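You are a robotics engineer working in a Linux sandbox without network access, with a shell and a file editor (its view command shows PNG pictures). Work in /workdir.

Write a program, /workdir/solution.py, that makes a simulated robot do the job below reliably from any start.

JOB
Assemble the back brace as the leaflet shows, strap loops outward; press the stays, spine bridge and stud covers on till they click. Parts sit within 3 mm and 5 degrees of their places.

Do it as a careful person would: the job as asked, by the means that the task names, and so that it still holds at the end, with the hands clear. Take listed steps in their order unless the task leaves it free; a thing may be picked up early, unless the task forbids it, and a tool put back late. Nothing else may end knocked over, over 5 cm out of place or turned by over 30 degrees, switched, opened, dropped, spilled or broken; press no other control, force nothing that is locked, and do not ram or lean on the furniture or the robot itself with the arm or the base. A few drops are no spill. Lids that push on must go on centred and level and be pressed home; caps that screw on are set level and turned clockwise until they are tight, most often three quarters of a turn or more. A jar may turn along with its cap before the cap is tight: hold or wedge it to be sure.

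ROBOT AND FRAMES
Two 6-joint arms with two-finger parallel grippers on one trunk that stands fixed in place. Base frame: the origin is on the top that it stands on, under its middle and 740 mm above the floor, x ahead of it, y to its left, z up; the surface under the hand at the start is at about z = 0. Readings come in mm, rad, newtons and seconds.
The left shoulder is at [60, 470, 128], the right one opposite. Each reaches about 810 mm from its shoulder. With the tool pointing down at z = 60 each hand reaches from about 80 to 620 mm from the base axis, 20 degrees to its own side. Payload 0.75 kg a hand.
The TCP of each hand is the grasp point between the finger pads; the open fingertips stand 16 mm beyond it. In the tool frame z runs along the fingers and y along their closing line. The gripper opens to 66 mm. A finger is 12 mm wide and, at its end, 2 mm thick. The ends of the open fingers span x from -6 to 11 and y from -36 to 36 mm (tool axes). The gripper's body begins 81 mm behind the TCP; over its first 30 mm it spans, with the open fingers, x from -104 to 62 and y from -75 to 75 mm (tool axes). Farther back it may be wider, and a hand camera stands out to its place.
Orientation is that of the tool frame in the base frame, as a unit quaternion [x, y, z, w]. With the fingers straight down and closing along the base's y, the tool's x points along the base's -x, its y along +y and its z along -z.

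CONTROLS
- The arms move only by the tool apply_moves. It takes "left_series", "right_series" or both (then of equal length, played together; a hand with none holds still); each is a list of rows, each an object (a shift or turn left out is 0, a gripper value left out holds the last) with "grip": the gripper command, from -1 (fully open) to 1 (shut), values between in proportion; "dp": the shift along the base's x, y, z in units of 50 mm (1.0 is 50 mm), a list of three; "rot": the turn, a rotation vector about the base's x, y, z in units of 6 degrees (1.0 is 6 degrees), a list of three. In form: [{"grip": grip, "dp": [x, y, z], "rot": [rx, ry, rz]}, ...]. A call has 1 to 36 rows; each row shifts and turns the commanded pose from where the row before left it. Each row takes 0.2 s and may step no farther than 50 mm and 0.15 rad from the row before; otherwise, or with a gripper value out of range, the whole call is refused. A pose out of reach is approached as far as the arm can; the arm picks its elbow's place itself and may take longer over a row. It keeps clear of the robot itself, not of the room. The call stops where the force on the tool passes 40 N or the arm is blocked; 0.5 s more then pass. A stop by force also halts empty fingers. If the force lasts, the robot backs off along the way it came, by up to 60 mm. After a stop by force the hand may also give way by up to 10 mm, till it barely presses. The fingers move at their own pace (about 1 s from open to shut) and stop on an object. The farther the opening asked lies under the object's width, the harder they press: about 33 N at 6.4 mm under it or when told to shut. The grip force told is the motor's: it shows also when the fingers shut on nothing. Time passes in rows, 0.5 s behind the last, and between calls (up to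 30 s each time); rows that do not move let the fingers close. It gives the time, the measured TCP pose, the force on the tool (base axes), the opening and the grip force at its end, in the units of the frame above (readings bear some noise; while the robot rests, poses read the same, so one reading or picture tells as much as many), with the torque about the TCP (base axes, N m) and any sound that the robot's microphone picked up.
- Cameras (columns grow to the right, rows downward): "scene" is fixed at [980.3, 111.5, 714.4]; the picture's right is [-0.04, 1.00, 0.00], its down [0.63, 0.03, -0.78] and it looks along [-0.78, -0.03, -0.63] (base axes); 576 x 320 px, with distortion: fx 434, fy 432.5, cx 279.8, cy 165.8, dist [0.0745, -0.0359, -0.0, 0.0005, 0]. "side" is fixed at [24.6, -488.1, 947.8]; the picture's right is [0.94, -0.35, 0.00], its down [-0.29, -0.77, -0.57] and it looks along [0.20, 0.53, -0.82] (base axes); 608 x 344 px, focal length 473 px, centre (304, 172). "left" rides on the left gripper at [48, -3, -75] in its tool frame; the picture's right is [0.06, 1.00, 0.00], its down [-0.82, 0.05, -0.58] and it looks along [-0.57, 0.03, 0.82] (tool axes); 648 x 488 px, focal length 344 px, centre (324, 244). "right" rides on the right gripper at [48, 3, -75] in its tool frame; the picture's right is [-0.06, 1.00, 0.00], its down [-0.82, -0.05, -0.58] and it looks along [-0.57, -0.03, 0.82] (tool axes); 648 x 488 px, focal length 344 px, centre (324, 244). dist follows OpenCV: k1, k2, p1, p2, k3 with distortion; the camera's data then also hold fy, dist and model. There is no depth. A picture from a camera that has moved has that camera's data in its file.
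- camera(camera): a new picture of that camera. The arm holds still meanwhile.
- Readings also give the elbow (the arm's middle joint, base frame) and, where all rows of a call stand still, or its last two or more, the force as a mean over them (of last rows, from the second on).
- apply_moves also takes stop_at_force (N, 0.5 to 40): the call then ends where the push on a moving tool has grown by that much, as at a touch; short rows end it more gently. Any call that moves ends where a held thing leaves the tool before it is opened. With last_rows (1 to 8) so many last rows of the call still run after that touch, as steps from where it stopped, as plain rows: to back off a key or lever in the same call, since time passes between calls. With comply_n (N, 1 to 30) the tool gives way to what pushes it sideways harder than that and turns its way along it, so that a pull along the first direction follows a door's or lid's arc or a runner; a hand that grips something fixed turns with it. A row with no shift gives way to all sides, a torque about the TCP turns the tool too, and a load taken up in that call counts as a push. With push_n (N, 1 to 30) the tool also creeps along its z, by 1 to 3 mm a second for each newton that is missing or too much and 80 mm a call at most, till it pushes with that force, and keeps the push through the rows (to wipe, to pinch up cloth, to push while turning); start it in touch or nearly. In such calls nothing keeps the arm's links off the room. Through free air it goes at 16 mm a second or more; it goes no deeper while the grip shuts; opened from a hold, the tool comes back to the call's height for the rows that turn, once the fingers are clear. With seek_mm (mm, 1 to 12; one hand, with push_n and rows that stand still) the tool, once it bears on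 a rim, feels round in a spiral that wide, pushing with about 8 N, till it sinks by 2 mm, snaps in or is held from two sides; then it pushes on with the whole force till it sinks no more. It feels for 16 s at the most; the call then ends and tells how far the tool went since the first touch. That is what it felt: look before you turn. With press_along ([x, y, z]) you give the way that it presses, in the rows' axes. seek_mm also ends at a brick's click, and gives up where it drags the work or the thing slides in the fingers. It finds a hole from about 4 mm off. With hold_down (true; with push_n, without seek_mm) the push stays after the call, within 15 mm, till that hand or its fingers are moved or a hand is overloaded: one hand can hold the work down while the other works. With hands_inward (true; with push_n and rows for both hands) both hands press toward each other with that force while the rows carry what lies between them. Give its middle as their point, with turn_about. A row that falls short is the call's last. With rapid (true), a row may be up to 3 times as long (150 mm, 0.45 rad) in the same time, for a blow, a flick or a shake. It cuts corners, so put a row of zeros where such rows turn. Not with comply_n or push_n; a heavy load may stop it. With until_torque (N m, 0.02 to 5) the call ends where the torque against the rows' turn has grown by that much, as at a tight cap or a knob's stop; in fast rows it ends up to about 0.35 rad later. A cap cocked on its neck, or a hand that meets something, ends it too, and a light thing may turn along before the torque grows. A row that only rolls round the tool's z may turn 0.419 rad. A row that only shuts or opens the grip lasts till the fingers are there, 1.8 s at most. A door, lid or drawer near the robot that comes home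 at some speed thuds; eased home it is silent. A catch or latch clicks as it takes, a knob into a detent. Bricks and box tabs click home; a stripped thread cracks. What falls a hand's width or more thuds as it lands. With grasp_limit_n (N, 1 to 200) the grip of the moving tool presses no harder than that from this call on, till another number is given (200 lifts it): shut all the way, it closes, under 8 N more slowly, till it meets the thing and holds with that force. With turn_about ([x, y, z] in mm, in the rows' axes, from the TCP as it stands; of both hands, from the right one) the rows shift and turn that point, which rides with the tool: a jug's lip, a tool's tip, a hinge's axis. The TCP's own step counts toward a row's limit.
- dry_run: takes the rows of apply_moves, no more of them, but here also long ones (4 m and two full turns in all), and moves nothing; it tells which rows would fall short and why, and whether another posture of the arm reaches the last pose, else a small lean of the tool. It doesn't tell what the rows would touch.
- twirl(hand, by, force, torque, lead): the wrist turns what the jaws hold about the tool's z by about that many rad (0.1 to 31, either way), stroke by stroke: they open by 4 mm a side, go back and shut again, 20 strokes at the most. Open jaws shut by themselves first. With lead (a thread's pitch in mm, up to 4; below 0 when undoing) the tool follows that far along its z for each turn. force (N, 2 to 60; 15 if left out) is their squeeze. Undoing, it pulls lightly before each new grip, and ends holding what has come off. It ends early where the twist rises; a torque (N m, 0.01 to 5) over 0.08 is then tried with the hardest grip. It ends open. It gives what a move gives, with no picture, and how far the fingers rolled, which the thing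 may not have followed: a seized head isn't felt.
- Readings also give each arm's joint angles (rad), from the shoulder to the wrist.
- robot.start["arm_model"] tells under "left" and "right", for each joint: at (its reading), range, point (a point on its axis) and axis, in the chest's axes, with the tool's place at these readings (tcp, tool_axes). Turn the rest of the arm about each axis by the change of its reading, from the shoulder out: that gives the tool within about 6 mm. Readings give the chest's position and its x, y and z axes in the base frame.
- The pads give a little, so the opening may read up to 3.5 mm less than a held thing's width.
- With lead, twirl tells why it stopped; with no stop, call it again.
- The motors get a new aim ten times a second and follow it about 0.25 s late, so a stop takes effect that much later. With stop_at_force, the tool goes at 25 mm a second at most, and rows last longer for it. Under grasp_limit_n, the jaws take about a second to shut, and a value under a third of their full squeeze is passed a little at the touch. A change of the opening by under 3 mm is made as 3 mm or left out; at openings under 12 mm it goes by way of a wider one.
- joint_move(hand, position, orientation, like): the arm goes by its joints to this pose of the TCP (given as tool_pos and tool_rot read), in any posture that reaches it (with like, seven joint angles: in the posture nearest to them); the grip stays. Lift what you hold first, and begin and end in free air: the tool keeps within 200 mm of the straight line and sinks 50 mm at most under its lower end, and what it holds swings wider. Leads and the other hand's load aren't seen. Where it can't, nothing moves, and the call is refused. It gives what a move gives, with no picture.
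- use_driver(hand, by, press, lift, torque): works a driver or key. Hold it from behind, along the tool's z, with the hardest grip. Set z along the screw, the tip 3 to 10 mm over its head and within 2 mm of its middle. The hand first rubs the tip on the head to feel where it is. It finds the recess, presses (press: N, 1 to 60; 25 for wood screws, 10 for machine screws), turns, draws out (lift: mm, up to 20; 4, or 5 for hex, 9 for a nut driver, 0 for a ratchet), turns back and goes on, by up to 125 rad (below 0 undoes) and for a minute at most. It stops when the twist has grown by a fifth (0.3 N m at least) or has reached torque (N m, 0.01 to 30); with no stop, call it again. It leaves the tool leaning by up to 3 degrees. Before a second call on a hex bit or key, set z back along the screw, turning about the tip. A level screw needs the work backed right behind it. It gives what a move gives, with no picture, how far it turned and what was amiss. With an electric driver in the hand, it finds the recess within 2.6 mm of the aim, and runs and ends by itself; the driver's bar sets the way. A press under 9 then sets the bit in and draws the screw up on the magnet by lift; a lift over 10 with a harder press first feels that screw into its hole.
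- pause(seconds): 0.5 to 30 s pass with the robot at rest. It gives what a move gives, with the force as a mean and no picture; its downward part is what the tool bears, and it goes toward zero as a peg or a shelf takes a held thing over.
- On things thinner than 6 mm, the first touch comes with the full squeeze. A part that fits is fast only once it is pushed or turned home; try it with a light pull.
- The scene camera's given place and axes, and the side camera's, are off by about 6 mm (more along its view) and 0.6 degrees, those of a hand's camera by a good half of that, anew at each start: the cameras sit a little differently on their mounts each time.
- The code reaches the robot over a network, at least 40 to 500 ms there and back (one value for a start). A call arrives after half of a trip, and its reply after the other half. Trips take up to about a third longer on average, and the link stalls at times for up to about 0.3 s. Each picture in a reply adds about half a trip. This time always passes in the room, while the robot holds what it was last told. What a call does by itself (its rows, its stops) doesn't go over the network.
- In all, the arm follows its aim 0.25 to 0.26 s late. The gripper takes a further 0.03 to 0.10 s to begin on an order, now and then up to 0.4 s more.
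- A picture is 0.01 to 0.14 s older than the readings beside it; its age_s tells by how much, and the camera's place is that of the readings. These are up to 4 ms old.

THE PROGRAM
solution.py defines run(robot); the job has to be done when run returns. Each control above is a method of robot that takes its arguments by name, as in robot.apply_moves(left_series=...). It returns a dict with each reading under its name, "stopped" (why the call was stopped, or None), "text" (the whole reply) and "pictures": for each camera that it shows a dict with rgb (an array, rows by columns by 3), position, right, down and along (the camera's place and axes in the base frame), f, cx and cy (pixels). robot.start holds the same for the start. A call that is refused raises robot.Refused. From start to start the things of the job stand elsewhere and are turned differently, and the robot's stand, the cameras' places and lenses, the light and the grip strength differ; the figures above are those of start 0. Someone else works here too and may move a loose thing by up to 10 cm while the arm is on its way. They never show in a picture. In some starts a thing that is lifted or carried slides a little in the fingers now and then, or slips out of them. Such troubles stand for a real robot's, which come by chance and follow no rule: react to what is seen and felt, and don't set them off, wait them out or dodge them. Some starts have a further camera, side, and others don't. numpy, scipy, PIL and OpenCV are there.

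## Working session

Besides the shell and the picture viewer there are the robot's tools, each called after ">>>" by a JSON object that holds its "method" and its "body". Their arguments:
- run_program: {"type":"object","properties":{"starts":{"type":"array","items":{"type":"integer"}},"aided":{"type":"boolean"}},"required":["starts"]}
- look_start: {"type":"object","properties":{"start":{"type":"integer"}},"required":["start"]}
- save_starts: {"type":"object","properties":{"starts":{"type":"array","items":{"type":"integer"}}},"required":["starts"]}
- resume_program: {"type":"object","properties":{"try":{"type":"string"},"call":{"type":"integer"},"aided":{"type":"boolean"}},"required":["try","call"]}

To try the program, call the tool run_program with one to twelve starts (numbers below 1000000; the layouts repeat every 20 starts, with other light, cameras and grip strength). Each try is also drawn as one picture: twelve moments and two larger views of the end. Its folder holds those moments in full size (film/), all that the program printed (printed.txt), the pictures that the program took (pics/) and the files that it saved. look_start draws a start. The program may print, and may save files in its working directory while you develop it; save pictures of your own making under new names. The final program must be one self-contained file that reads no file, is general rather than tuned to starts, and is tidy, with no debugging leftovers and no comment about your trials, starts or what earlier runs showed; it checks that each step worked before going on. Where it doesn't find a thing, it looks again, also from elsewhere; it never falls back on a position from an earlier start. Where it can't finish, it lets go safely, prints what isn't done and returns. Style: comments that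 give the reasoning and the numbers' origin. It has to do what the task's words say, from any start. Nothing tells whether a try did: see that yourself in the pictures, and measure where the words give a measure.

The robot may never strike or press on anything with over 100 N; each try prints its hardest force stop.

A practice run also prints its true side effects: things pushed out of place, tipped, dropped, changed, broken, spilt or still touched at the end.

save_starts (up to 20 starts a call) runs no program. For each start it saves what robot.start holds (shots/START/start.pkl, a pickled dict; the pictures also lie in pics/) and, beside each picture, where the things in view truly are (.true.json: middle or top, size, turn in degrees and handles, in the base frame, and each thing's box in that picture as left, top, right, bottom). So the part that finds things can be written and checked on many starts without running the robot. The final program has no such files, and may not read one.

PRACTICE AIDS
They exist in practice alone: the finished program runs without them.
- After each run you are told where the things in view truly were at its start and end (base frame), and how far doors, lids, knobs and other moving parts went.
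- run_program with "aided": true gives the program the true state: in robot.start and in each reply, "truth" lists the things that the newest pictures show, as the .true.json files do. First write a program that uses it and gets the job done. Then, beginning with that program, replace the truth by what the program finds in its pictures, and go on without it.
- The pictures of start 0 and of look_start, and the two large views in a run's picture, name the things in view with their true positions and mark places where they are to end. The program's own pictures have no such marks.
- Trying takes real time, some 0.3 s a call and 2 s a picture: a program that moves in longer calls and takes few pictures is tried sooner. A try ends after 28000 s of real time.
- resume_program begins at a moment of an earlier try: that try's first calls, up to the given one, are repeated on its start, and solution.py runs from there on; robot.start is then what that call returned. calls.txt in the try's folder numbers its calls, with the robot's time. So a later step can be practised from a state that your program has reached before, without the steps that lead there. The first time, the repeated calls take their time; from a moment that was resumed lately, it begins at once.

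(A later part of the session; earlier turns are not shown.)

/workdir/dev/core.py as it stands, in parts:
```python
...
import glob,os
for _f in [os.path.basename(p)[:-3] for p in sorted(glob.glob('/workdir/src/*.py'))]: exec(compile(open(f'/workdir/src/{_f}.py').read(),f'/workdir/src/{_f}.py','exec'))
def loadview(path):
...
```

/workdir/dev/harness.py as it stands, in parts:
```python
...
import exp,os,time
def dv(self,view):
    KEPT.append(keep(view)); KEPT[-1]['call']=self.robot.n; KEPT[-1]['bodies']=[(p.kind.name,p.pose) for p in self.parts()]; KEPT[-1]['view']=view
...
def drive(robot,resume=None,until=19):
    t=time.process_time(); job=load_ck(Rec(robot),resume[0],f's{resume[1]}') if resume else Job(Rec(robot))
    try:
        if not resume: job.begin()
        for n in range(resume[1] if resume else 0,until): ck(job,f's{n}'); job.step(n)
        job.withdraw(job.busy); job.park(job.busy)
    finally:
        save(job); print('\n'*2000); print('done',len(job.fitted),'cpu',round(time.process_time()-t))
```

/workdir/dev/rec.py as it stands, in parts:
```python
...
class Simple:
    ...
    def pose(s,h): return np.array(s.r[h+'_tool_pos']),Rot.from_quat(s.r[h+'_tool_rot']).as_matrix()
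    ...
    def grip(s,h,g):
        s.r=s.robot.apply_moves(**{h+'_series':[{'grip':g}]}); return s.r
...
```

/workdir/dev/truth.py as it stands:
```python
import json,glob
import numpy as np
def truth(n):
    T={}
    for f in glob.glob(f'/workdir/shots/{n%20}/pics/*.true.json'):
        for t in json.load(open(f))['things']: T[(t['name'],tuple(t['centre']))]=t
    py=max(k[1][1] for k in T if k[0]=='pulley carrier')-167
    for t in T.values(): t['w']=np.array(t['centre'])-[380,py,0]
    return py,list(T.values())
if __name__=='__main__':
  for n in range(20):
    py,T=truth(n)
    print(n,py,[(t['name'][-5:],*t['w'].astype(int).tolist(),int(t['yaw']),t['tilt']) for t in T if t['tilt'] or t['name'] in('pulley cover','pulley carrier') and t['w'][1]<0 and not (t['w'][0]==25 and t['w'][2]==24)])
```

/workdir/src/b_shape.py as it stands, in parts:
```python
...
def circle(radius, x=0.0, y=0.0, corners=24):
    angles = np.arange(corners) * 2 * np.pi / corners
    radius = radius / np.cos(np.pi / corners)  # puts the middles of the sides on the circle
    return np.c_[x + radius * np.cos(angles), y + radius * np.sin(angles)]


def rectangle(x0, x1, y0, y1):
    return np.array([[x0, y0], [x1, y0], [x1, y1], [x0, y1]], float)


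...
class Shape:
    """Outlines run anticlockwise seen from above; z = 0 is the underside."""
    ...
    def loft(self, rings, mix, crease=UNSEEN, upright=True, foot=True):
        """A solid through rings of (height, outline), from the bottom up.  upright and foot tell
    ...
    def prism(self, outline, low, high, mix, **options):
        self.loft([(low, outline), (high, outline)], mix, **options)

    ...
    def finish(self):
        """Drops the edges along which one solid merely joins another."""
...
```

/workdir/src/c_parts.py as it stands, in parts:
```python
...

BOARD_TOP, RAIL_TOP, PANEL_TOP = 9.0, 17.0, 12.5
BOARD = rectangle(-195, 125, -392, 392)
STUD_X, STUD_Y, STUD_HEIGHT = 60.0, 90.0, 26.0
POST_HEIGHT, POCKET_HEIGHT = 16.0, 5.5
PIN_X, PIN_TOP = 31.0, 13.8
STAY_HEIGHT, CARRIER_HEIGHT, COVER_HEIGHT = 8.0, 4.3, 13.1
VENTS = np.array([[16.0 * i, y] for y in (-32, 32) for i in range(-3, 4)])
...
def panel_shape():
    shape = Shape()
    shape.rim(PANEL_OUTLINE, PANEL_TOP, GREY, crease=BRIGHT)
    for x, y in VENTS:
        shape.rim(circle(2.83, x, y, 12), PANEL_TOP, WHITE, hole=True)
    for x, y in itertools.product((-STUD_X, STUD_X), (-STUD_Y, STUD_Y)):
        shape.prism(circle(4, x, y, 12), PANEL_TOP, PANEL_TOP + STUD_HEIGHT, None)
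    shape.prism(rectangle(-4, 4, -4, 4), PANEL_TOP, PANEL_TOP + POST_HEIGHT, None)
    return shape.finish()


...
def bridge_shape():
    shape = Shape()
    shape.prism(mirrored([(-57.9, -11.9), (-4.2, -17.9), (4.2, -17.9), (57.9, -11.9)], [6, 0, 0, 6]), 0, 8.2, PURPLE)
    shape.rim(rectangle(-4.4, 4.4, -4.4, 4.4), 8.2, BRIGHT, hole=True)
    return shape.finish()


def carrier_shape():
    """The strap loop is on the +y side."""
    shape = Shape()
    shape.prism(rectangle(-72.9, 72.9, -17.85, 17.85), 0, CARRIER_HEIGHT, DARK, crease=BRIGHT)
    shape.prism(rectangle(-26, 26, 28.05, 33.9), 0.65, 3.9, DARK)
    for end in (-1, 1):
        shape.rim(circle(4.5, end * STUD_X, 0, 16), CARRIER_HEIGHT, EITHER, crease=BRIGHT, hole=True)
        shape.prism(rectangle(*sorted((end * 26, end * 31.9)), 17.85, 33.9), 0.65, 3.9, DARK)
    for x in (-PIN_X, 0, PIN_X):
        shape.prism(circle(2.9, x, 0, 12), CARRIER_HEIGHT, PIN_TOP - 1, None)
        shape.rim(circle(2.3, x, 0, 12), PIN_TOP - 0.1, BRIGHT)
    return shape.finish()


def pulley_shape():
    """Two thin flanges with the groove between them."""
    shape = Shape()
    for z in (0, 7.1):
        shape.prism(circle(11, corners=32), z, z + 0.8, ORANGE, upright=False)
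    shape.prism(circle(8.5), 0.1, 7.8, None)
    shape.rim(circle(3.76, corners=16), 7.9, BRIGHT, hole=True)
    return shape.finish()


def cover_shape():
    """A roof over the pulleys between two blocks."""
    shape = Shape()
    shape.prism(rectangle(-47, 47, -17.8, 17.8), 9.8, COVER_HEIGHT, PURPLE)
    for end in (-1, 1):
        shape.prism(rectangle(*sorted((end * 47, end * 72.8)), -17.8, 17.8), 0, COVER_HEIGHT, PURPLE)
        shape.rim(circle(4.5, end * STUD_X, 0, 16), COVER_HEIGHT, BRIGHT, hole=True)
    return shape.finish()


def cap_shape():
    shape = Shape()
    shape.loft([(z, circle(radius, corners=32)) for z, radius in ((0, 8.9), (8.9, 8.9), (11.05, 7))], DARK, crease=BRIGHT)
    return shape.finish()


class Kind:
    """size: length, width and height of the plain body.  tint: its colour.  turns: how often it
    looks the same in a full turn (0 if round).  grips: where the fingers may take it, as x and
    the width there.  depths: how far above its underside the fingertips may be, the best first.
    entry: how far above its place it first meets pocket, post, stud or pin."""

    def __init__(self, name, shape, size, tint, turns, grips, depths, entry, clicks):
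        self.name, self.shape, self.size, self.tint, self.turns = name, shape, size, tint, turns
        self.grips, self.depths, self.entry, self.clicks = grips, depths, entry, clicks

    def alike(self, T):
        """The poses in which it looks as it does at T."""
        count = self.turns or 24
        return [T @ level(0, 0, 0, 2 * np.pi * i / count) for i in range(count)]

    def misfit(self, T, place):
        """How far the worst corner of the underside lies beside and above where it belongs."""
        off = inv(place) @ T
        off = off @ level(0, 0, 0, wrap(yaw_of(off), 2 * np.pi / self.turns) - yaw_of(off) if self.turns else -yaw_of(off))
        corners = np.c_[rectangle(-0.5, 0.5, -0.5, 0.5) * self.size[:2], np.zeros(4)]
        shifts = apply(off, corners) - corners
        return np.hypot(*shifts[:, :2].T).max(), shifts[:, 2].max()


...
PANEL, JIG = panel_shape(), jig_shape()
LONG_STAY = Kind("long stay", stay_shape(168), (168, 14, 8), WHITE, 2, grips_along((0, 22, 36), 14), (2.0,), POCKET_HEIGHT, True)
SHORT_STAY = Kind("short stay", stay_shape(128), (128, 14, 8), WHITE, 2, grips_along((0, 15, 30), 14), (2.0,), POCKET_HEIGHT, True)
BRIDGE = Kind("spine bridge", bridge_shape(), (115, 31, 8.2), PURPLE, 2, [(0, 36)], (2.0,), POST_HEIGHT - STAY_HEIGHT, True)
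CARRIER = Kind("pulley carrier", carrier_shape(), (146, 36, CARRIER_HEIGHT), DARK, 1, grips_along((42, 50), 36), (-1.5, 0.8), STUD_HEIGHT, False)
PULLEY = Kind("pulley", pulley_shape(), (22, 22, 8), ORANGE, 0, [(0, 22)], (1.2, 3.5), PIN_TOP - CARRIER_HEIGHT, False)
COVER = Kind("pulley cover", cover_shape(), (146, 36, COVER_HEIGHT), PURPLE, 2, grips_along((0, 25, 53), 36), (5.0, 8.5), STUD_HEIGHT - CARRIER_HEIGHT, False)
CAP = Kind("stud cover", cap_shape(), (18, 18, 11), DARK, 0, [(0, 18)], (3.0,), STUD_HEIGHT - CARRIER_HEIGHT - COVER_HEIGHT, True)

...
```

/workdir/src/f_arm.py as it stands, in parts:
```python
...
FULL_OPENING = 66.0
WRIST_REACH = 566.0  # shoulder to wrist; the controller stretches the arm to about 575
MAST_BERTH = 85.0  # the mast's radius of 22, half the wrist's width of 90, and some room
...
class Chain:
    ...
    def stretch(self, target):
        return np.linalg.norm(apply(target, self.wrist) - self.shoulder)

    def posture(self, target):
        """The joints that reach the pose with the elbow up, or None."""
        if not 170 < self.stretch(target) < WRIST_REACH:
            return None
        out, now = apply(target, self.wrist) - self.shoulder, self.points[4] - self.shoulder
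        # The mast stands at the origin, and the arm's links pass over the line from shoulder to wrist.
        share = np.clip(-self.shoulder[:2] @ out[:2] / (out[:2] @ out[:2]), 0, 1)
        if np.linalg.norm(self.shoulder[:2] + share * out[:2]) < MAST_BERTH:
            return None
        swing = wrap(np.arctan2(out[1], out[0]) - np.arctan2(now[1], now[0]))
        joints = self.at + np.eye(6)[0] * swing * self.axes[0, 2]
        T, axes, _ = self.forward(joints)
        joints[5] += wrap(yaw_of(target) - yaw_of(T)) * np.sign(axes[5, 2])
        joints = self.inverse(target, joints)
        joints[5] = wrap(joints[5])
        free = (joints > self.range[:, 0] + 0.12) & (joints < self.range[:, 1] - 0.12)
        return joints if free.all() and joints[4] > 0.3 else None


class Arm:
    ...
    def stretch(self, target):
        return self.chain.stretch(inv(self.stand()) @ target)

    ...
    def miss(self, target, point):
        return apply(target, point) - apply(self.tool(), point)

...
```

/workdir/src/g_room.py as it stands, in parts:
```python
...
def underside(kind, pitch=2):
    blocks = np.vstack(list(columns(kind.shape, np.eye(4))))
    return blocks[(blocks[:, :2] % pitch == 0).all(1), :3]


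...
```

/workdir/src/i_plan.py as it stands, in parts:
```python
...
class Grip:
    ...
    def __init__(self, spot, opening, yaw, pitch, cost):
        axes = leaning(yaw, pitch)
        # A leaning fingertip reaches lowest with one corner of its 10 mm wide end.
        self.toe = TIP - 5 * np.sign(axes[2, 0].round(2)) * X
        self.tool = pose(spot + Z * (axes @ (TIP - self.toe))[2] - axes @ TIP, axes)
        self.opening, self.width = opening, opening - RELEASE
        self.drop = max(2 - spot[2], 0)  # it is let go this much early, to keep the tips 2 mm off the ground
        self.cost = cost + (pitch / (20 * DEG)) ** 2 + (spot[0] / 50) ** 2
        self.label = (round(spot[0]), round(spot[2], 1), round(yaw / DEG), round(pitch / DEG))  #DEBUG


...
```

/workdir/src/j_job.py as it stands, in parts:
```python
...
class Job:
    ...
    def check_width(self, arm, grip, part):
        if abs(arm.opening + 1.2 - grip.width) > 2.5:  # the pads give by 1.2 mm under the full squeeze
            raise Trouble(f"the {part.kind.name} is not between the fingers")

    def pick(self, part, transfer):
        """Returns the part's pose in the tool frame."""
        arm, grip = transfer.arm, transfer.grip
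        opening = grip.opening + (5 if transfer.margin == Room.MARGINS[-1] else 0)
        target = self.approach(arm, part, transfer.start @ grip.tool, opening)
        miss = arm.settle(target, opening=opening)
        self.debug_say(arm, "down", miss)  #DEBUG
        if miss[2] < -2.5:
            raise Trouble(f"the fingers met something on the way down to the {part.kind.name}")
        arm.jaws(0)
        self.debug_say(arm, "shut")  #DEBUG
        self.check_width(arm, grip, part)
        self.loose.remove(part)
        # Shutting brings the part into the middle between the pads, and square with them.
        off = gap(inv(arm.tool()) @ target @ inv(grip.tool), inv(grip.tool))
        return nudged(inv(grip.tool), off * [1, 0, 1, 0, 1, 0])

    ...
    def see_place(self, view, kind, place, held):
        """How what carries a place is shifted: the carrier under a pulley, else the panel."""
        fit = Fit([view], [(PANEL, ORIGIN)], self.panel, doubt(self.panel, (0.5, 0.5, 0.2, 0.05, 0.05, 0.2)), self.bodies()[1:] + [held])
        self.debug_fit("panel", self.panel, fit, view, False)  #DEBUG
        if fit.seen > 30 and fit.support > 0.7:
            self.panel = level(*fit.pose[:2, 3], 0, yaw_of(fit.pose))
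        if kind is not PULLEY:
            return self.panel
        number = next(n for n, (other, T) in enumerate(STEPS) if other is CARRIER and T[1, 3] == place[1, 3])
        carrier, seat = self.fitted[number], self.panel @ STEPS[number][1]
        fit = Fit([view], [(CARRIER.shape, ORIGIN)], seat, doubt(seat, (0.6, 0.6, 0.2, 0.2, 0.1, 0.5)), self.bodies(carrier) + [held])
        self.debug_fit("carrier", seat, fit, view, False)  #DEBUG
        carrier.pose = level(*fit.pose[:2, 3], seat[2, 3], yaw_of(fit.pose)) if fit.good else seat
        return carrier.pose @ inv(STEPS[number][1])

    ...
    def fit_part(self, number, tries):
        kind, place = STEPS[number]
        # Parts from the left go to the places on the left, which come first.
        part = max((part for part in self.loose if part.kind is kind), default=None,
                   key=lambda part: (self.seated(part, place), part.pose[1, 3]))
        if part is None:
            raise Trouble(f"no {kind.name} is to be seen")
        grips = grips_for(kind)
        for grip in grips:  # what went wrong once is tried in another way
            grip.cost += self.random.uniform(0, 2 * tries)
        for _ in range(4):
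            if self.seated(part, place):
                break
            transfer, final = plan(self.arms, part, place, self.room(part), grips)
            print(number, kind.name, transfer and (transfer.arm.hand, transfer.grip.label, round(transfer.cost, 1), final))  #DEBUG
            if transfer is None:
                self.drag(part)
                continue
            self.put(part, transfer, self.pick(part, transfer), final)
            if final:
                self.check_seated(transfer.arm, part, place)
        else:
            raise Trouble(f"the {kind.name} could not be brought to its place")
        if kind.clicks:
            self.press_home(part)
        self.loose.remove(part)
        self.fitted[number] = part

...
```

```bash
cd /workdir && cat > dev/ed.py <<'E'
def sub(path,a,b,n=1):
    path='/workdir/src/'+path+'.py' if '/' not in path else path
    s=open(path).read(); assert a in s,(path,a); open(path,'w').write(s.replace(a,b) if n==0 else s.replace(a,b,n))
def between(path,a,b,new):
    path='/workdir/src/'+path+'.py' if '/' not in path else path
    s=open(path).read(); i=s.index(a); j=s.index(b,i) if b else len(s); open(path,'w').write(s[:i]+new+s[j:])
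E
cd dev && python - <<'E'
from ed import *
c='c_parts'
sub(c,"BOARD_TOP, RAIL_TOP, PANEL_TOP = 9.0, 17.0, 12.5","BOARD_TOP, RAIL_TOP, PANEL_TOP = 9.0, 17.0, 13.0\nBEVEL = 0.45  # by so much the edges that are seen lie inside the faces that touch")
sub(c,"STUD_X, STUD_Y, STUD_HEIGHT = 60.0, 90.0, 26.0\nPOST_HEIGHT, POCKET_HEIGHT = 16.0, 5.5\nPIN_X, PIN_TOP = 31.0, 13.8\nSTAY_HEIGHT, CARRIER_HEIGHT, COVER_HEIGHT = 8.0, 4.3, 13.1",
"STUD_X, STUD_Y, STUD_HEIGHT = 60.0, 90.0, 26.0\nPOST_HEIGHT, POCKET_HEIGHT = 17.0, 5.5\nPIN_X, PIN_TOP = 31.0, 14.2\nSTAY_HEIGHT, CARRIER_HEIGHT, COVER_HEIGHT = 8.0, 5.0, 14.0")
sub(c,"shape.rim(PANEL_OUTLINE, PANEL_TOP, GREY","shape.rim(PANEL_OUTLINE, PANEL_TOP - BEVEL, GREY")
sub(c,"shape.rim(circle(2.83, x, y, 12), PANEL_TOP, WHITE","shape.rim(circle(2.83, x, y, 12), PANEL_TOP - BEVEL, WHITE")
sub(c,"[6, 0, 0, 6]), 0, 8.2, PURPLE)","[6, 0, 0, 6]),\n                BEVEL, 9 - BEVEL, PURPLE)"); sub(c,"4.4), 8.2, BRIGHT","4.4), 9 - BEVEL, BRIGHT")
between(c,"def carrier_shape","def pulley_shape",'''def carrier_shape():
    """The strap loop is on the +y side."""
    shape, top = Shape(), CARRIER_HEIGHT - 0.3
    shape.prism(rectangle(-72.9, 72.9, -17.85, 17.85), BEVEL, top, DARK, crease=BRIGHT)
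    shape.prism(rectangle(-26, 26, 28.05, 33.9), 1.05, 4.3, DARK)
    for end in (-1, 1):
        shape.rim(circle(4.5, end * STUD_X, 0, 16), top, EITHER, crease=BRIGHT, hole=True)
        shape.prism(rectangle(*sorted((end * 26, end * 31.9)), 17.85, 33.9), 1.05, 4.3, DARK)
    for x in (-PIN_X, 0, PIN_X):
        shape.prism(circle(2.9, x, 0, 12), top, PIN_TOP - 1, None)
        shape.rim(circle(2.3, x, 0, 12), PIN_TOP - 0.1, BRIGHT)
    return shape.finish()


''')
between(c,"def cover_shape","class Kind",'''def cover_shape():
    """A roof over the pulleys between two blocks."""
    shape, top = Shape(), COVER_HEIGHT - BEVEL
    shape.prism(rectangle(-47, 47, -17.8, 17.8), 10.25, top, PURPLE)
    for end in (-1, 1):
        shape.prism(rectangle(*sorted((end * 47, end * 72.8)), -17.8, 17.8), BEVEL, top, PURPLE)
        shape.rim(circle(4.5, end * STUD_X, 0, 16), top, BRIGHT, hole=True)
    return shape.finish()


def cap_shape():
    shape = Shape()
    shape.loft([(z, circle(radius, corners=32)) for z, radius in ((0.2, 8.9), (9.1, 8.9), (11.25, 7))], DARK, crease=BRIGHT)
    return shape.finish()


''')
sub(c,"(115, 31, 8.2)","(115, 31, 9)"); sub(c,"(18, 18, 11)","(18, 18, 11.5)"); sub(c,"(1.2, 3.5)","(2.0, 4.0)"); sub(c,"(-1.5, 0.8)","(-1.0, 1.5)")
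sub(c,"(2.0,), POCKET","(2.5,), POCKET",0); sub(c,"(2.0,), POST","(2.5,), POST")
sub('g_room',"    return blocks[(blocks[:, :2] % pitch == 0).all(1), :3]","    points = blocks[(blocks[:, :2] % pitch == 0).all(1), :3]\n    return points - Z * points[:, 2].min()")
sub('f_arm',"if not 170 < self.stretch(target) < WRIST_REACH:","if not WRIST_FOLD < self.stretch(target) < WRIST_REACH:")
sub('f_arm',"WRIST_REACH = 566.0  # shoulder to wrist; the controller stretches the arm to about 575","WRIST_FOLD, WRIST_REACH = 215.0, 566.0  # shoulder to wrist; the controller gives about 180 to 575")
sub('f_arm',"joints[4] > 0.3 else None","joints[4] > 0.5 else None  # a straight wrist steers badly")
j='j_job'
sub(j,"if abs(arm.opening + 1.2 - grip.width) > 2.5:  # the pads give by 1.2 mm under the full squeeze","if not -4 < arm.opening - grip.width < 1:  # the pads give by up to 3.5 mm")
sub(j,"(0.5, 0.5, 0.2, 0.05, 0.05, 0.2)","(0.8, 0.8, 0.2, 0.05, 0.05, 0.3)")
sub(j,"print(number, kind.name, transfer and (transfer.arm.hand, transfer.grip.label, round(transfer.cost, 1), final))  #DEBUG","self.debug_plan(number, part, transfer, final)  #DEBUG")
sub(j,"if miss[2] < -2.5:","if np.abs(miss).max() > 3:")
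sub('i_plan',"round(spot[2], 1)","float(spot[2])")
h='/workdir/dev/harness.py'
sub(h,"def dv(self","LOG=open('log.txt','w',buffering=1) if '/runs/' in os.getcwd() else sys.stdout\nimport builtins,core\ndef print(*a): builtins.print(*a,file=LOG)\ndef both(*a): print(*a); builtins.print(*a)\ncore.print=both\nJob.debug_plan=lambda self,n,p,t,final: print(n,p.kind.name,p.pose[:3,3].round(),t and (t.arm.hand,t.grip.label,round(float(t.cost),1),final))\ndef dv(self")
sub(h,"print('\\n'*2000); print('done'","both('done'")
E
cd .. && python dev/tfind.py 022_start0 015_start6 015_start13
```

```text
022_start0 basket -408.0
19 parts 0 tries 11.0 s
  mean [-0.28  0.11 -0.52] sd [0.4  0.41 0.45]
015_start6 basket -406.0
19 parts 0 tries 11.3 s
  mean [ 0.03 -0.03 -0.47] sd [0.23 0.26 0.35]
015_start13 basket -406.0
19 parts 0 tries 12.3 s
  mean [-0.19 -0.08 -0.38] sd [0.3  0.5  0.34]
```

>>> {"method": "run_program", "body": {"starts": [1,3,5,10], "aided": true}}

```text
start 1: the program crashed; ended at 431 s after 232 calls; force stops 0; side effects: none; picture: runs/023_start1/film.png
truly, at the start (base frame, mm): pulley carrier middle [405.0, -228.0, 24.0], turned -90.0 degrees; lace pulley middle [169.0, -236.0, 4.0], turned 46.0 degrees; lace pulley middle [193.0, -339.0, 13.0], turned -40.0 degrees; lace pulley middle [194.0, -178.0, 13.0], turned -165.0 degrees; pulley cover middle [405.0, -315.0, 24.0], turned -90.0 degrees; pulley carrier middle [405.0, 122.0, 24.0], turned -90.0 degrees; lace pulley middle [158.0, 15.0, 4.0], turned 162.0 degrees; lace pulley middle [64.0, -124.0, 4.0], turned -101.0 degrees; lace pulley middle [168.0, -117.0, 4.0], turned 172.0 degrees; pulley cover middle [436.0, -399.0, 16.0], turned 103.0 degrees; short stay middle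 [405.0, 276.0, 21.0], turned -90.0 degrees; long stay middle [405.0, 320.0, 21.0], turned -90.0 degrees; long stay middle [405.0, 232.0, 21.0], turned -90.0 degrees; short stay middle [405.0, 188.0, 21.0], turned -90.0 degrees; stud cover middle [49.0, 155.0, 6.0], turned -102.0 degrees; stud cover middle [219.0, 284.0, 15.0], turned 115.0 degrees
truly, at the end (base frame, mm): pulley carrier middle [405.0, -228.0, 24.0], turned -90.0 degrees; lace pulley middle [169.0, -236.0, 4.0], turned 46.0 degrees; lace pulley middle [193.0, -339.0, 13.0], turned -40.0 degrees; lace pulley middle [194.0, -178.0, 13.0], turned -165.0 degrees; pulley cover middle [405.0, -315.0, 24.0], turned -90.0 degrees; pulley carrier middle [405.0, 122.0, 24.0], turned -90.0 degrees; lace pulley middle [158.0, 15.0, 4.0], turned 162.0 degrees; lace pulley middle [64.0, -124.0, 4.0], turned -101.0 degrees; lace pulley middle [168.0, -117.0, 4.0], turned 172.0 degrees; pulley cover middle [436.0, -399.0, 16.0], turned 103.0 degrees; short stay middle [405.0, 276.0, 21.0], turned -90.0 degrees; long stay middle [379.0, -30.0, 17.0], turned -90.0 degrees; long stay middle [122.0, -23.0, 4.0], turned 180.0 degrees; short stay middle [405.0, 188.0, 21.0], turned -90.0 degrees; stud cover middle [49.0, 155.0, 6.0], turned -102.0 degrees; stud cover middle [219.0, 284.0, 15.0], turned 115.0 degrees
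Step 2: the long stay is no longer where it was.
Step 2: the fingers cannot get at the long stay.
Step 2: the long stay has got out of reach.
Step 2: the fingers cannot get at the long stay.
Step 2: the fingers cannot get at the long stay.
done 1 cpu 67
Traceback (most recent call last):
  File "solution.py", line 3, in run
    def run(robot): drive(robot)
                    ~~~~~^^^^^^^
  File "/workdir/dev/harness.py", line 41, in drive
    for n in range(resume[1] if resume else 0,until): ck(job,f's{n}'); job.step(n)
                                                                       ~~~~~~~~^^^
  File "/workdir/src/j_job.py", line 390, in step
    raise Trouble(f"step {number + 1} failed five times")
core.Trouble: step 2 failed five times

start 3: the program crashed; ended at 827 s after 569 calls; force stops 0; side effects: none; picture: runs/023_start3/film.png
truly, at the start (base frame, mm): pulley carrier middle [320.0, -52.0, 22.0], turned -90.0 degrees; lace pulley middle [283.0, -186.0, 13.0], turned -94.0 degrees; lace pulley middle [178.0, -133.0, 9.0], turned 104.0 degrees; lace pulley middle [109.0, -75.0, 4.0], turned 141.0 degrees; pulley cover middle [457.0, -185.0, 16.0], turned 88.0 degrees; pulley carrier middle [405.0, 272.0, 24.0], turned -90.0 degrees; lace pulley middle [141.0, -179.0, 4.0], turned 98.0 degrees; lace pulley middle [142.0, 35.0, 4.0], turned 139.0 degrees; lace pulley middle [120.0, 120.0, 4.0], turned 111.0 degrees; pulley cover middle [365.0, -268.0, 16.0], turned 90.0 degrees; short stay middle [405.0, 426.0, 21.0], turned -90.0 degrees; long stay middle [405.0, 470.0, 21.0], turned -90.0 degrees; long stay middle [405.0, 382.0, 21.0], turned -90.0 degrees; short stay middle [405.0, 338.0, 21.0], turned -90.0 degrees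; stud cover middle [238.0, 394.0, 15.0], turned -35.0 degrees; stud cover middle [141.0, 363.0, 6.0], turned 160.0 degrees
truly, at the end (base frame, mm): pulley carrier middle [321.0, -52.0, 22.0], turned -90.0 degrees; lace pulley middle [283.0, -186.0, 13.0], turned -94.0 degrees; lace pulley middle [178.0, -133.0, 9.0], turned 104.0 degrees; lace pulley middle [109.0, -75.0, 4.0], turned 141.0 degrees; pulley cover middle [457.0, -185.0, 16.0], turned 88.0 degrees; pulley carrier middle [405.0, 272.0, 24.0], turned -90.0 degrees; lace pulley middle [141.0, -179.0, 4.0], turned 98.0 degrees; lace pulley middle [142.0, 35.0, 4.0], turned 139.0 degrees; lace pulley middle [120.0, 120.0, 4.0], turned 111.0 degrees; pulley cover middle [365.0, -268.0, 16.0], turned 90.0 degrees; short stay middle [374.0, 152.0, 20.0], turned -91.0 degrees; long stay middle [381.0, 120.0, 17.0], turned -90.0 degrees; long stay middle [381.0, 88.0, 17.0], turned -90.0 degrees; short stay middle [408.0, 336.0, 21.0], turned -90.0 degrees; stud cover middle [238.0, 394.0, 15.0], turned -35.0 degrees; stud cover middle [141.0, 363.0, 6.0], turned 160.0 degrees
Step 3: the short stay did not click.
Step 3: the short stay is no longer where it was.
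Step 3: the short stay would not go on and was put back.
Step 3: the short stay would not go on and was put back.
Step 3: the short stay would not go on and was put back.
done 2 cpu 65
Traceback (most recent call last):
  File "solution.py", line 3, in run
    def run(robot): drive(robot)
                    ~~~~~^^^^^^^
  File "/workdir/dev/harness.py", line 41, in drive
    for n in range(resume[1] if resume else 0,until): ck(job,f's{n}'); job.step(n)
                                                                       ~~~~~~~~^^^
  File "/workdir/src/j_job.py", line 390, in step
    raise Trouble(f"step {number + 1} failed five times")
core.Trouble: step 3 failed five times

start 5: the program crashed; ended at 653 s after 400 calls; force stops 0; side effects: none; picture: runs/023_start5/film.png
truly, at the start (base frame, mm): pulley carrier middle [326.0, -71.0, 23.0], turned -97.0 degrees; lace pulley middle [201.0, -14.0, 13.0], turned 119.0 degrees; lace pulley middle [91.0, 43.0, 4.0], turned 105.0 degrees; lace pulley middle [201.0, -94.0, 13.0], turned 160.0 degrees; pulley cover middle [449.0, -144.0, 16.0], turned -88.0 degrees; pulley carrier middle [405.0, 272.0, 24.0], turned -90.0 degrees; lace pulley middle [154.0, -175.0, 4.0], turned 104.0 degrees; lace pulley middle [77.0, 122.0, 4.0], turned 178.0 degrees; lace pulley middle [76.0, 2.0, 4.0], turned -15.0 degrees; pulley cover middle [353.0, -220.0, 16.0], turned 79.0 degrees; short stay middle [405.0, 426.0, 21.0], turned -90.0 degrees; long stay middle [405.0, 470.0, 21.0], turned -90.0 degrees; long stay middle [405.0, 382.0, 21.0], turned -90.0 degrees; short stay middle [405.0, 338.0, 21.0], turned -90.0 degrees; stud cover middle [294.0, 489.0, 15.0], turned -40.0 degrees; stud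 cover middle [256.0, 406.0, 15.0], turned 77.0 degrees
truly, at the end (base frame, mm): pulley carrier middle [326.0, -71.0, 23.0], turned -97.0 degrees; lace pulley middle [201.0, -14.0, 13.0], turned 119.0 degrees; lace pulley middle [91.0, 43.0, 4.0], turned 105.0 degrees; lace pulley middle [201.0, -94.0, 13.0], turned 160.0 degrees; pulley cover middle [449.0, -144.0, 16.0], turned -88.0 degrees; pulley carrier middle [405.0, 272.0, 24.0], turned -90.0 degrees; lace pulley middle [154.0, -175.0, 4.0], turned 104.0 degrees; lace pulley middle [77.0, 122.0, 4.0], turned 178.0 degrees; lace pulley middle [76.0, 2.0, 4.0], turned -15.0 degrees; pulley cover middle [353.0, -220.0, 16.0], turned 79.0 degrees; short stay middle [381.0, 153.0, 17.0], turned -90.0 degrees; long stay middle [381.0, 121.0, 17.0], turned -90.0 degrees; long stay middle [381.0, 89.0, 17.0], turned -90.0 degrees; short stay middle [405.0, 338.0, 21.0], turned -90.0 degrees; stud cover middle [294.0, 489.0, 15.0], turned -40.0 degrees; stud cover middle [256.0, 406.0, 15.0], turned 77.0 degrees
Step 3: the short stay did not click.
Step 3: the short stay did not click.
Step 3: the short stay did not click.
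Step 3: the short stay did not click.
Step 3: the short stay did not click.
done 2 cpu 62
Traceback (most recent call last):
  File "solution.py", line 3, in run
    def run(robot): drive(robot)
                    ~~~~~^^^^^^^
  File "/workdir/dev/harness.py", line 41, in drive
    for n in range(resume[1] if resume else 0,until): ck(job,f's{n}'); job.step(n)
                                                                       ~~~~~~~~^^^
  File "/workdir/src/j_job.py", line 390, in step
    raise Trouble(f"step {number + 1} failed five times")
core.Trouble: step 3 failed five times

start 10: the program ran to its end; ended at 1698 s after 1082 calls; force stops 0; side effects: none; picture: runs/023_start10/film.png
truly, at the start (base frame, mm): pulley carrier middle [405.0, -128.0, 24.0], turned -90.0 degrees; lace pulley middle [178.0, -182.0, 9.0], turned -1.0 degrees; lace pulley middle [230.0, -36.0, 13.0], turned 51.0 degrees; lace pulley middle [145.0, -40.0, 4.0], turned 88.0 degrees; pulley cover middle [374.0, -210.0, 16.0], turned 69.0 degrees; pulley carrier middle [405.0, 222.0, 24.0], turned -90.0 degrees; lace pulley middle [156.0, 2.0, 4.0], turned -123.0 degrees; lace pulley middle [188.0, -93.0, 13.0], turned -36.0 degrees; lace pulley middle [248.0, -241.0, 13.0], turned -173.0 degrees; pulley cover middle [405.0, -290.0, 24.0], turned -90.0 degrees; short stay middle [405.0, 376.0, 21.0], turned -90.0 degrees; long stay middle [405.0, 420.0, 21.0], turned -90.0 degrees; long stay middle [405.0, 332.0, 21.0], turned -90.0 degrees; short stay middle [405.0, 288.0, 21.0], turned -90.0 degrees; stud cover middle [144.0, 344.0, 6.0], turned 89.0 degrees; stud cover middle [150.0, 214.0, 6.0], turned 20.0 degrees
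truly, at the end (base frame, mm): pulley carrier middle [379.0, -44.0, 20.0], turned -90.0 degrees; lace pulley middle [410.0, -36.0, 22.0], turned -9.0 degrees; lace pulley middle [381.0, 145.0, 22.0], turned 98.0 degrees; lace pulley middle [348.0, -35.0, 22.0], turned 42.0 degrees; pulley cover middle [380.0, 145.0, 25.0], turned -91.0 degrees; pulley carrier middle [380.0, 153.0, 20.0], turned 89.0 degrees; lace pulley middle [411.0, 145.0, 22.0], turned -75.0 degrees; lace pulley middle [349.0, 146.0, 22.0], turned 26.0 degrees; lace pulley middle [379.0, -35.0, 22.0], turned -177.0 degrees; pulley cover middle [379.0, -35.0, 25.0], turned -90.0 degrees; short stay middle [380.0, 103.0, 17.0], turned -91.0 degrees; long stay middle [380.0, 71.0, 17.0], turned -90.0 degrees; long stay middle [379.0, 39.0, 17.0], turned -91.0 degrees; short stay middle [379.0, 7.0, 17.0], turned -91.0 degrees; stud cover middle [320.0, 145.0, 38.0], turned 103.0 degrees; stud cover middle [319.0, -35.0, 38.0], turned 32.0 degrees
Step 2: the long stay did not click.
Step 13: no pulley is to be seen.
Step 18: the stud cover did not click.
Step 18: the stud cover did not click.
Step 18: the stud cover did not click.
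done 19 cpu 59
```

```bash
cd /workdir && ls runs | tail -6 && grep -n -B3 -A1 "did not click" runs/023_start5/log.txt | cut -c1-220; grep pushed runs/023_start{1,3,5,10}/log.txt | cut -c1-120
```

```text
021_start0
022_start0
023_start1
023_start10
023_start3
023_start5
29-   seated #32 146 1.0 1.0 [ 1.  -0.3 -0.8  0.1  0.4 -0.1] z 12.2
30-   touch (0, 9.0, 90, 0) 0.2 @196 z 21.2 F [-2.  3. 12.] w 22.2    [[-0.1,0.3,-4.3],[0.3,-0.1,-2.4],[0.4,-0.0,-0.6],[0.4,-0.1,-0.3],[0.3,-0.0,-0.3],[0.2,-0.0,-0.2]]
31-   pushed 39 @203 z 20.8 F [ 2. -2. 34.] w 22.2 [ 0.4 -0.2  0.2]   
32:Step 3: the short stay did not click.
33-   stock 17 of 17 [(' stay', 0, 47, 13, 3), ('ridge', -155, 0, 16, 0), ('cover', -124, 301, 9, 0), ('cover', -173, 331, 9, 0), ('ulley', -226, -280, 0, 0), ('ulley', -288, -61, 0, 0), ('cover', -204, 198, 0, 0), ('cov
34-   touch (0, 9.0, 0, 0) 0.4 @244 z 21.4 F [-1.  0. 12.] w 0.0    [[0.6,1.1,-4.8],[-0.2,1.8,-3.8],[0.1,1.4,-1.7],[0.4,1.3,-0.4],[0.3,1.4,-0.4],[0.3,1.5,-0.4]]
35-   pushed 39 @251 z 21.0 F [ 0. -3. 34.] w 0.0 [0.3 1.1 0. ]   
36:Step 3: the short stay did not click.
37-   stock 17 of 17 [(' stay', 1, 47, 12, 3), ('cover', -124, 301, 9, 0), ('ridge', -155, 0, 16, 0), ('cover', -173, 331, 9, 0), ('ulley', -226, -280, 0, 0), ('ulley', -288, -62, 0, 0), ('cover', -204, 198, 0, 0), ('ull
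38-   touch (0, 9.0, 0, 0) 1.1 @293 z 21.0 F [-1.  1. 13.] w 0.0    [[-0.2,1.3,-4.7],[0.0,1.2,-2.1],[0.0,0.9,-1.2],[0.1,1.0,-1.2],[-0.0,1.1,-1.1],[-0.1,1.1,-1.1]]
39-   pushed 39 @300 z 20.6 F [-1. -3. 34.] w 0.0 [-0.   0.7 -0.7]   
40:Step 3: the short stay did not click.
41-   stock 17 of 17 [(' stay', 1, 48, 13, 1), ('ulley', -226, -280, 0, 0), ('ulley', -302, 17, 0, 0), ('ridge', -155, 0, 16, 0), ('cover', -173, 331, 9, 0), ('ulley', -288, -61, 0, 0), ('cover', -124, 301, 9, 0), ('ulle
42-   touch (0, 9.0, 0, 0) 0.6 @342 z 21.1 F [-1.  1. 14.] w 0.0    [[-1.0,0.5,-5.3],[-0.4,-0.0,-2.8],[-0.4,0.1,-1.8],[-0.3,0.1,-0.6],[-0.4,0.2,-0.6],[-0.5,0.2,-0.6]]
43-   pushed 39 @349 z 20.7 F [ 3. -4. 39.] w 0.0 [-0.6  0.1 -0.1]   
44:Step 3: the short stay did not click.
45-   stock 17 of 17 [(' stay', 1, 48, 12, 3), ('ulley', -303, 17, 0, 0), ('ridge', -155, 0, 17, 0), ('ulley', -289, -62, 0, 0), ('cover', -124, 301, 9, 0), ('ulley', -226, -280, 0, 0), ('cover', -173, 331, 9, 0), ('cove
46-   touch (0, 9.0, 0, 0) 0.7 @391 z 20.9 F [-2.  2. 16.] w 0.0    [[-0.1,0.3,-4.4],[-0.1,0.1,-2.1],[-0.0,0.2,-0.8],[-0.1,0.2,-0.7],[-0.2,0.3,-0.7],[-0.2,0.4,-0.7]]
47-   pushed 39 @398 z 20.6 F [ 1. -4. 37.] w 0.0 [-0.1  0.1 -0.3]   
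48:Step 3: the short stay did not click.
49-done 2 cpu 62
runs/023_start1/log.txt:   pushed 29 @102 z 21.8 F [ 1.  7. 23.] w 22.6 [ 0.2  0.8 -0. ]  snap 
runs/023_start3/log.txt:   pushed 29 @102 z 21.0 F [-2.  1. 21.] w 21.5 [-0.4 -0.1 -0. ]  snap 
runs/023_start3/log.txt:   pushed 24 @149 z 21.2 F [ 0.  0. 16.] w 21.8 [-0.3  0.1 -0.2]  snap 
runs/023_start3/log.txt:   pushed 39 @202 z 23.3 F [ 2. -3. 39.] w 0.0 [-1.  -0.5 -2.3]   
runs/023_start5/log.txt:   pushed 29 @102 z 20.9 F [ 4. -2. 21.] w 21.5 [ 0.1 -0.1  0.1]  snap 
runs/023_start5/log.txt:   pushed 24 @149 z 21.3 F [-1. -0. 13.] w 21.5 [-0.1  0.5 -0.3]  snap 
runs/023_start5/log.txt:   pushed 39 @203 z 20.8 F [ 2. -2. 34.] w 22.2 [ 0.4 -0.2  0.2]   
runs/023_start5/log.txt:   pushed 39 @251 z 21.0 F [ 0. -3. 34.] w 0.0 [0.3 1.1 0. ]   
runs/023_start5/log.txt:   pushed 39 @300 z 20.6 F [-1. -3. 34.] w 0.0 [-0.   0.7 -0.7]   
runs/023_start5/log.txt:   pushed 39 @349 z 20.7 F [ 3. -4. 39.] w 0.0 [-0.6  0.1 -0.1]   
runs/023_start5/log.txt:   pushed 39 @398 z 20.6 F [ 1. -4. 37.] w 0.0 [-0.1  0.1 -0.3]   
runs/023_start10/log.txt:   pushed 33 @104 z 20.1 F [ 0.  1. 25.] w 21.8 [-0.2  0.5  0.9]  snap 
runs/023_start10/log.txt:   pushed 39 @158 z 21.9 F [ 1. -7. 32.] w 21.8 [-0.2 -0.7 -0.2]   
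runs/023_start10/log.txt:   pushed 39 @205 z 20.8 F [ 4. -9. 32.] w 21.0 [-1.4  0.7  1.5]  snap 
runs/023_start10/log.txt:   pushed 33 @253 z 20.4 F [ 3. -3. 23.] w 21.5 [0.3 0.2 0.6]  snap 
runs/023_start10/log.txt:   pushed 33 @302 z 21.3 F [ 2. -8. 22.] w 22.0 [-1.8 -0.2  0.5]  snap 
runs/023_start10/log.txt:   pushed 33 @353 z 29.5 F [ 4. -2. 26.] w 22.0 [0.  0.7 0.5]  snap 
runs/023_start10/log.txt:   pushed 33 @769 z 42.9 F [-1.  1. 23.] w 0.0 [-1.4  0.2  0.6]  snap 
runs/023_start10/log.txt:   pushed 29 @818 z 43.0 F [ 2. -2. 19.] w 0.0 [0.  0.6 0.5]  snap 
runs/023_start10/log.txt:   pushed 39 @873 z 44.8 F [ 7.  9. 32.] w 0.0 [0.8 1.  0.3]   
runs/023_start10/log.txt:   pushed 39 @919 z 44.4 F [ 9. 10. 31.] w 0.0 [1.2 0.3 1.1]   
runs/023_start10/log.txt:   pushed 39 @967 z 44.5 F [ 6.  7. 31.] w 0.0 [0.8 0.7 0.7]   
runs/023_start10/log.txt:   pushed 29 @1011 z 44.4 F [ 4.  5. 17.] w 0.0 [-1.3 -0.4  0.8]  snap 
runs/023_start10/log.txt:   pushed 36 @1078 z 42.8 F [-0. -0. 32.] w 0.0 [-0.6  0.2  0.7]  snap 
```

```bash
cd /workdir && sed -n '/^1 long/,$p' runs/023_start1/log.txt | cut -c1-240; echo; sed -n '/^2 short/,$p' runs/023_start3/log.txt | cut -c1-240 | head -40
```

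```text
1 long stay [ 25. 277.  16.] ('left', (0, 2.5, 0, 0), 3.1, False)
   lying #27 171 0.99 0.98 [-0.6  0.1  0.2  0.5 -0.   0.2] z 16.4
   down @114 z 19.8 F [1. 0. 2.] w 26.0 [ 0.2 -0.6 -0.8]   
   shut @115 z 18.9 F [-0.  0.  5.] w 13.0    
   SLID #28 152 0.85 0.66 [ 9.1  0.4 -3.7 -0.5  1.5  0.5] z 22.1
   lowered -1.0 @127 z 5.0 F [1. 1. 2.] w 12.7    [[-0.5,-0.8,-3.0],[-0.5,-0.6,-0.6],[-0.1,-0.3,1.0]]
1 long stay [-258.   12.    0.] ('right', (-22, 2.5, 0, 0), 3.3, True)
   lying #29 181 0.96 0.02 [-0.   0.  -1.3 -0.1  0.1 -0.4] z -1.3
Step 2: the long stay is no longer where it was.
   stock 18 of 18 [('ulley', -316, -79, 0, 0), ('cover', -161, 329, 9, 0), ('ulley', -211, -191, 0, 0), ('cover', -231, 140, 0, 0), ('ridge', -155, 0, 16, 0), ('ulley', -212, -72, 0, 0), ('cover', -271, 141, 0, 0), ('cover', -330, 201, 0, 0
1 long stay [ 0. 12. 19.] None
Step 2: the fingers cannot get at the long stay.
   stock 18 of 18 [('cover', -161, 330, 9, 0), ('ulley', -316, -79, 0, 0), ('ulley', -212, -72, 0, 0), ('ridge', -155, 0, 16, 0), ('ulley', -211, -192, 0, 0), ('cover', -231, 140, 0, 0), ('cover', -271, 141, 0, 0), ('ulley', -187, -294, 9, 
1 long stay [ 0. 12. 19.] ('right', (-22, 2.5, 0, 18), 8.6, True)
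   lying #50 146 0.95 0.3 [ -1.1   0.7   6.8 -24.6   1.5   0.3] z 25.7
Step 2: the long stay has got out of reach.
   stock 18 of 18 [('ulley', -316, -79, 0, 0), ('cover', -161, 329, 9, 0), ('ulley', -213, -72, 0, 0), ('ulley', -211, -191, 0, 0), ('ridge', -155, 0, 16, 0), ('cover', -330, 200, 0, 0), ('cover', -271, 141, 0, 0), ('ulley', -187, -294, 9, 
1 long stay [-5. 13. 11.] None
Step 2: the fingers cannot get at the long stay.
   stock 18 of 18 [('ulley', -316, -79, 0, 0), ('cover', -161, 329, 9, 0), ('ulley', -213, -72, 0, 0), ('cover', -271, 141, 0, 0), ('ulley', -210, -191, 0, 0), ('ridge', -155, 0, 16, 0), ('cover', -330, 200, 0, 0), ('cover', -231, 140, 0, 0
1 long stay [-5. 12. 19.] None
Step 2: the fingers cannot get at the long stay.
done 1 cpu 67

2 short stay [ 25. 321.  16.] ('left', (0, 2.5, 0, 0), 3.1, True)
   lying #30 150 0.97 0.91 [ 0.5  0.2 -0.   0.2  0.3 -0.1] z 16.4
   down @159 z 18.4 F [ 1. -0.  2.] w 26.0 [ 0.2 -0.   0.5]   
   shut @160 z 17.4 F [-1.  1.  4.] w 12.8    
   SLID #31 127 0.79 0.62 [ 6.7 -0.3 -1.8  0.1  2.8 -0.1] z 42.3
   panel #31 165 0.93 0.69 [-0.2 -0.4  0.  -0.  -0.  -0.1] z 0.0
   lowered 0.5 @177 z 15.9 F [-1.  2. 11.] w 12.8    [[0.0,0.2,-7.0],[0.1,0.3,-6.0],[-0.2,0.3,-5.1],[-0.3,0.4,-3.9],[-0.4,0.5,-2.5],[-0.4,0.7,-0.7],[-0.4,0.7,-0.5]]
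   seated #32 151 0.94 0.82 [ 0.9 -0.5  1.1  0.   1.1  0. ] z 14.1
   touch (0, 9.0, 0, 0) 2.4 @195 z 23.4 F [ 1.  2. 15.] w 0.0    [[-0.5,-0.3,-3.5],[-0.7,-0.3,-2.4],[-0.7,-0.3,-2.4],[-0.8,-0.2,-2.4],[-0.8,-0.2,-2.4]]
   pushed 39 @202 z 23.3 F [ 2. -3. 39.] w 0.0 [-1.  -0.5 -2.3]   
Step 3: the short stay did not click.
   stock 17 of 17 [('ulley', -239, -284, 0, 0), ('ulley', -271, -180, 0, 0), ('ulley', -238, -69, 0, 0), ('ulley', -260, 15, 0, 0), ('ridge', -155, 0, 17, 0), ('cover', -239, 258, 0, 0), ('cover', -142, 289, 9, 0), ('ulley', -200, -238, 5, 
2 short stay [-21.  16.  14.] ('left', (0, 2.5, 0, -10), 4.7, True)
   lying #43 86 0.9 0.01 [-0.  -0.8  0.   0.   0.   0.2] z 14.2
Step 3: the short stay is no longer where it was.
   stock 17 of 17 [('ulley', -239, -284, 0, 0), ('ulley', -238, -69, 0, 0), ('ulley', -260, 15, 0, 0), ('ridge', -155, 0, 16, 0), ('ulley', -271, -181, 0, 0), ('ulley', -200, -238, 5, 33), ('cover', -142, 289, 9, 0), ('cover', -239, 258, 0,
2 short stay [ 25. 233.  17.] ('left', (0, 2.5, 0, -10), 4.0, True)
   lying #54 164 0.99 0.96 [ 0.3 -0.1  0.2  0.2  0.3 -0.1] z 16.8
   down @264 z 19.1 F [-1.  0.  1.] w 25.8 [ 1.  -0.5  1. ]   
   shut @265 z 19.0 F [ 0. -0.  2.] w 12.8    
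   SLID #55 128 0.88 0.37 [ 2.  -0.4 -2.3  0.2  6.5 -0.2] z 41.8
   panel #55 198 0.9 0.62 [ 0.3 -0.3  0.1  0.  -0.   0. ] z 0.1
   lowered 7.5 @279 z 24.6 F [ 2. -1. 14.] w 12.8    [[-1.5,-0.3,-7.9],[-1.6,-0.2,-7.8],[-1.8,-0.0,-7.8],[-1.9,0.1,-7.5]]
   SLID #56 129 0.79 0.64 [ 4.5  0.   0.2 -0.1  6.3 -0.3] z 42.9
   panel #56 178 0.93 0.65 [-0.1 -0.   0.1 -0.  -0.  -0. ] z 0.1
   lowered 8.7 @291 z 24.6 F [ 1. -1. 16.] w 12.8    [[-1.4,0.1,-8.7],[-1.5,0.2,-8.7],[-1.7,0.4,-8.7],[-2.0,0.6,-8.7]]
   SLID #57 132 0.77 0.59 [ 7.5  0.1 -1.1 -0.   5.8  0.3] z 43.0
   panel #57 182 0.92 0.6 [-0.   0.1 -0.2 -0.  -0.   0. ] z -0.2
   travel 80 False @293 z 47.3 F [-0.  0. -3.] w 12.8    
Step 3: the short stay would not go on and was put back.
   stock 17 of 17 [('ulley', -260, 15, -1, 0), ('cover', -142, 289, 9, 0), ('ridge', -155, 0, 16, 0), ('ulley', -200, -238, 5, 33), ('ulley', -239, -284, 0, 0), ('cover', -86, 256, 9, 0), ('ulley', -238, -70, 0, 0), ('ulley', -271, -180, 0,
2 short stay [ 26. 234.  17.] ('left', (-30, 2.5, 0, 18), 6.4, True)
   lying #68 148 1.0 1.0 [ 0.9 -0.2 -0.4  0.1  0.  -0. ] z 16.1
   down @340 z 20.2 F [1. 1. 2.] w 25.8 [-0.3 -1.1 -0. ]   [[0.2,-0.2,-2.1],[-0.4,-0.1,0.4]]
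   shut @341 z 19.7 F [1. 1. 7.] w 12.9    
   travel 80 False @341 z 19.7 F [1. 1. 7.] w 12.9    
   held #69 114 0.8 0.63 [-1.1 -0.4  0.8 -0.  -0.3 -0.4] z 44.9
   panel #69 197 0.9 0.55 [-0.  -0.2 -0.2  0.  -0.  -0. ] z -0.2
   lowered 8.6 @354 z 24.4 F [-1.  3. 13.] w 12.8    [[-0.6,-1.0,-8.7],[-0.7,-0.6,-8.8],[-0.8,-0.7,-8.6]]
   held #70 121 0.88 0.8 [ 0.1  0.2  1.2  0.1 -2.   0.4] z 41.7
```

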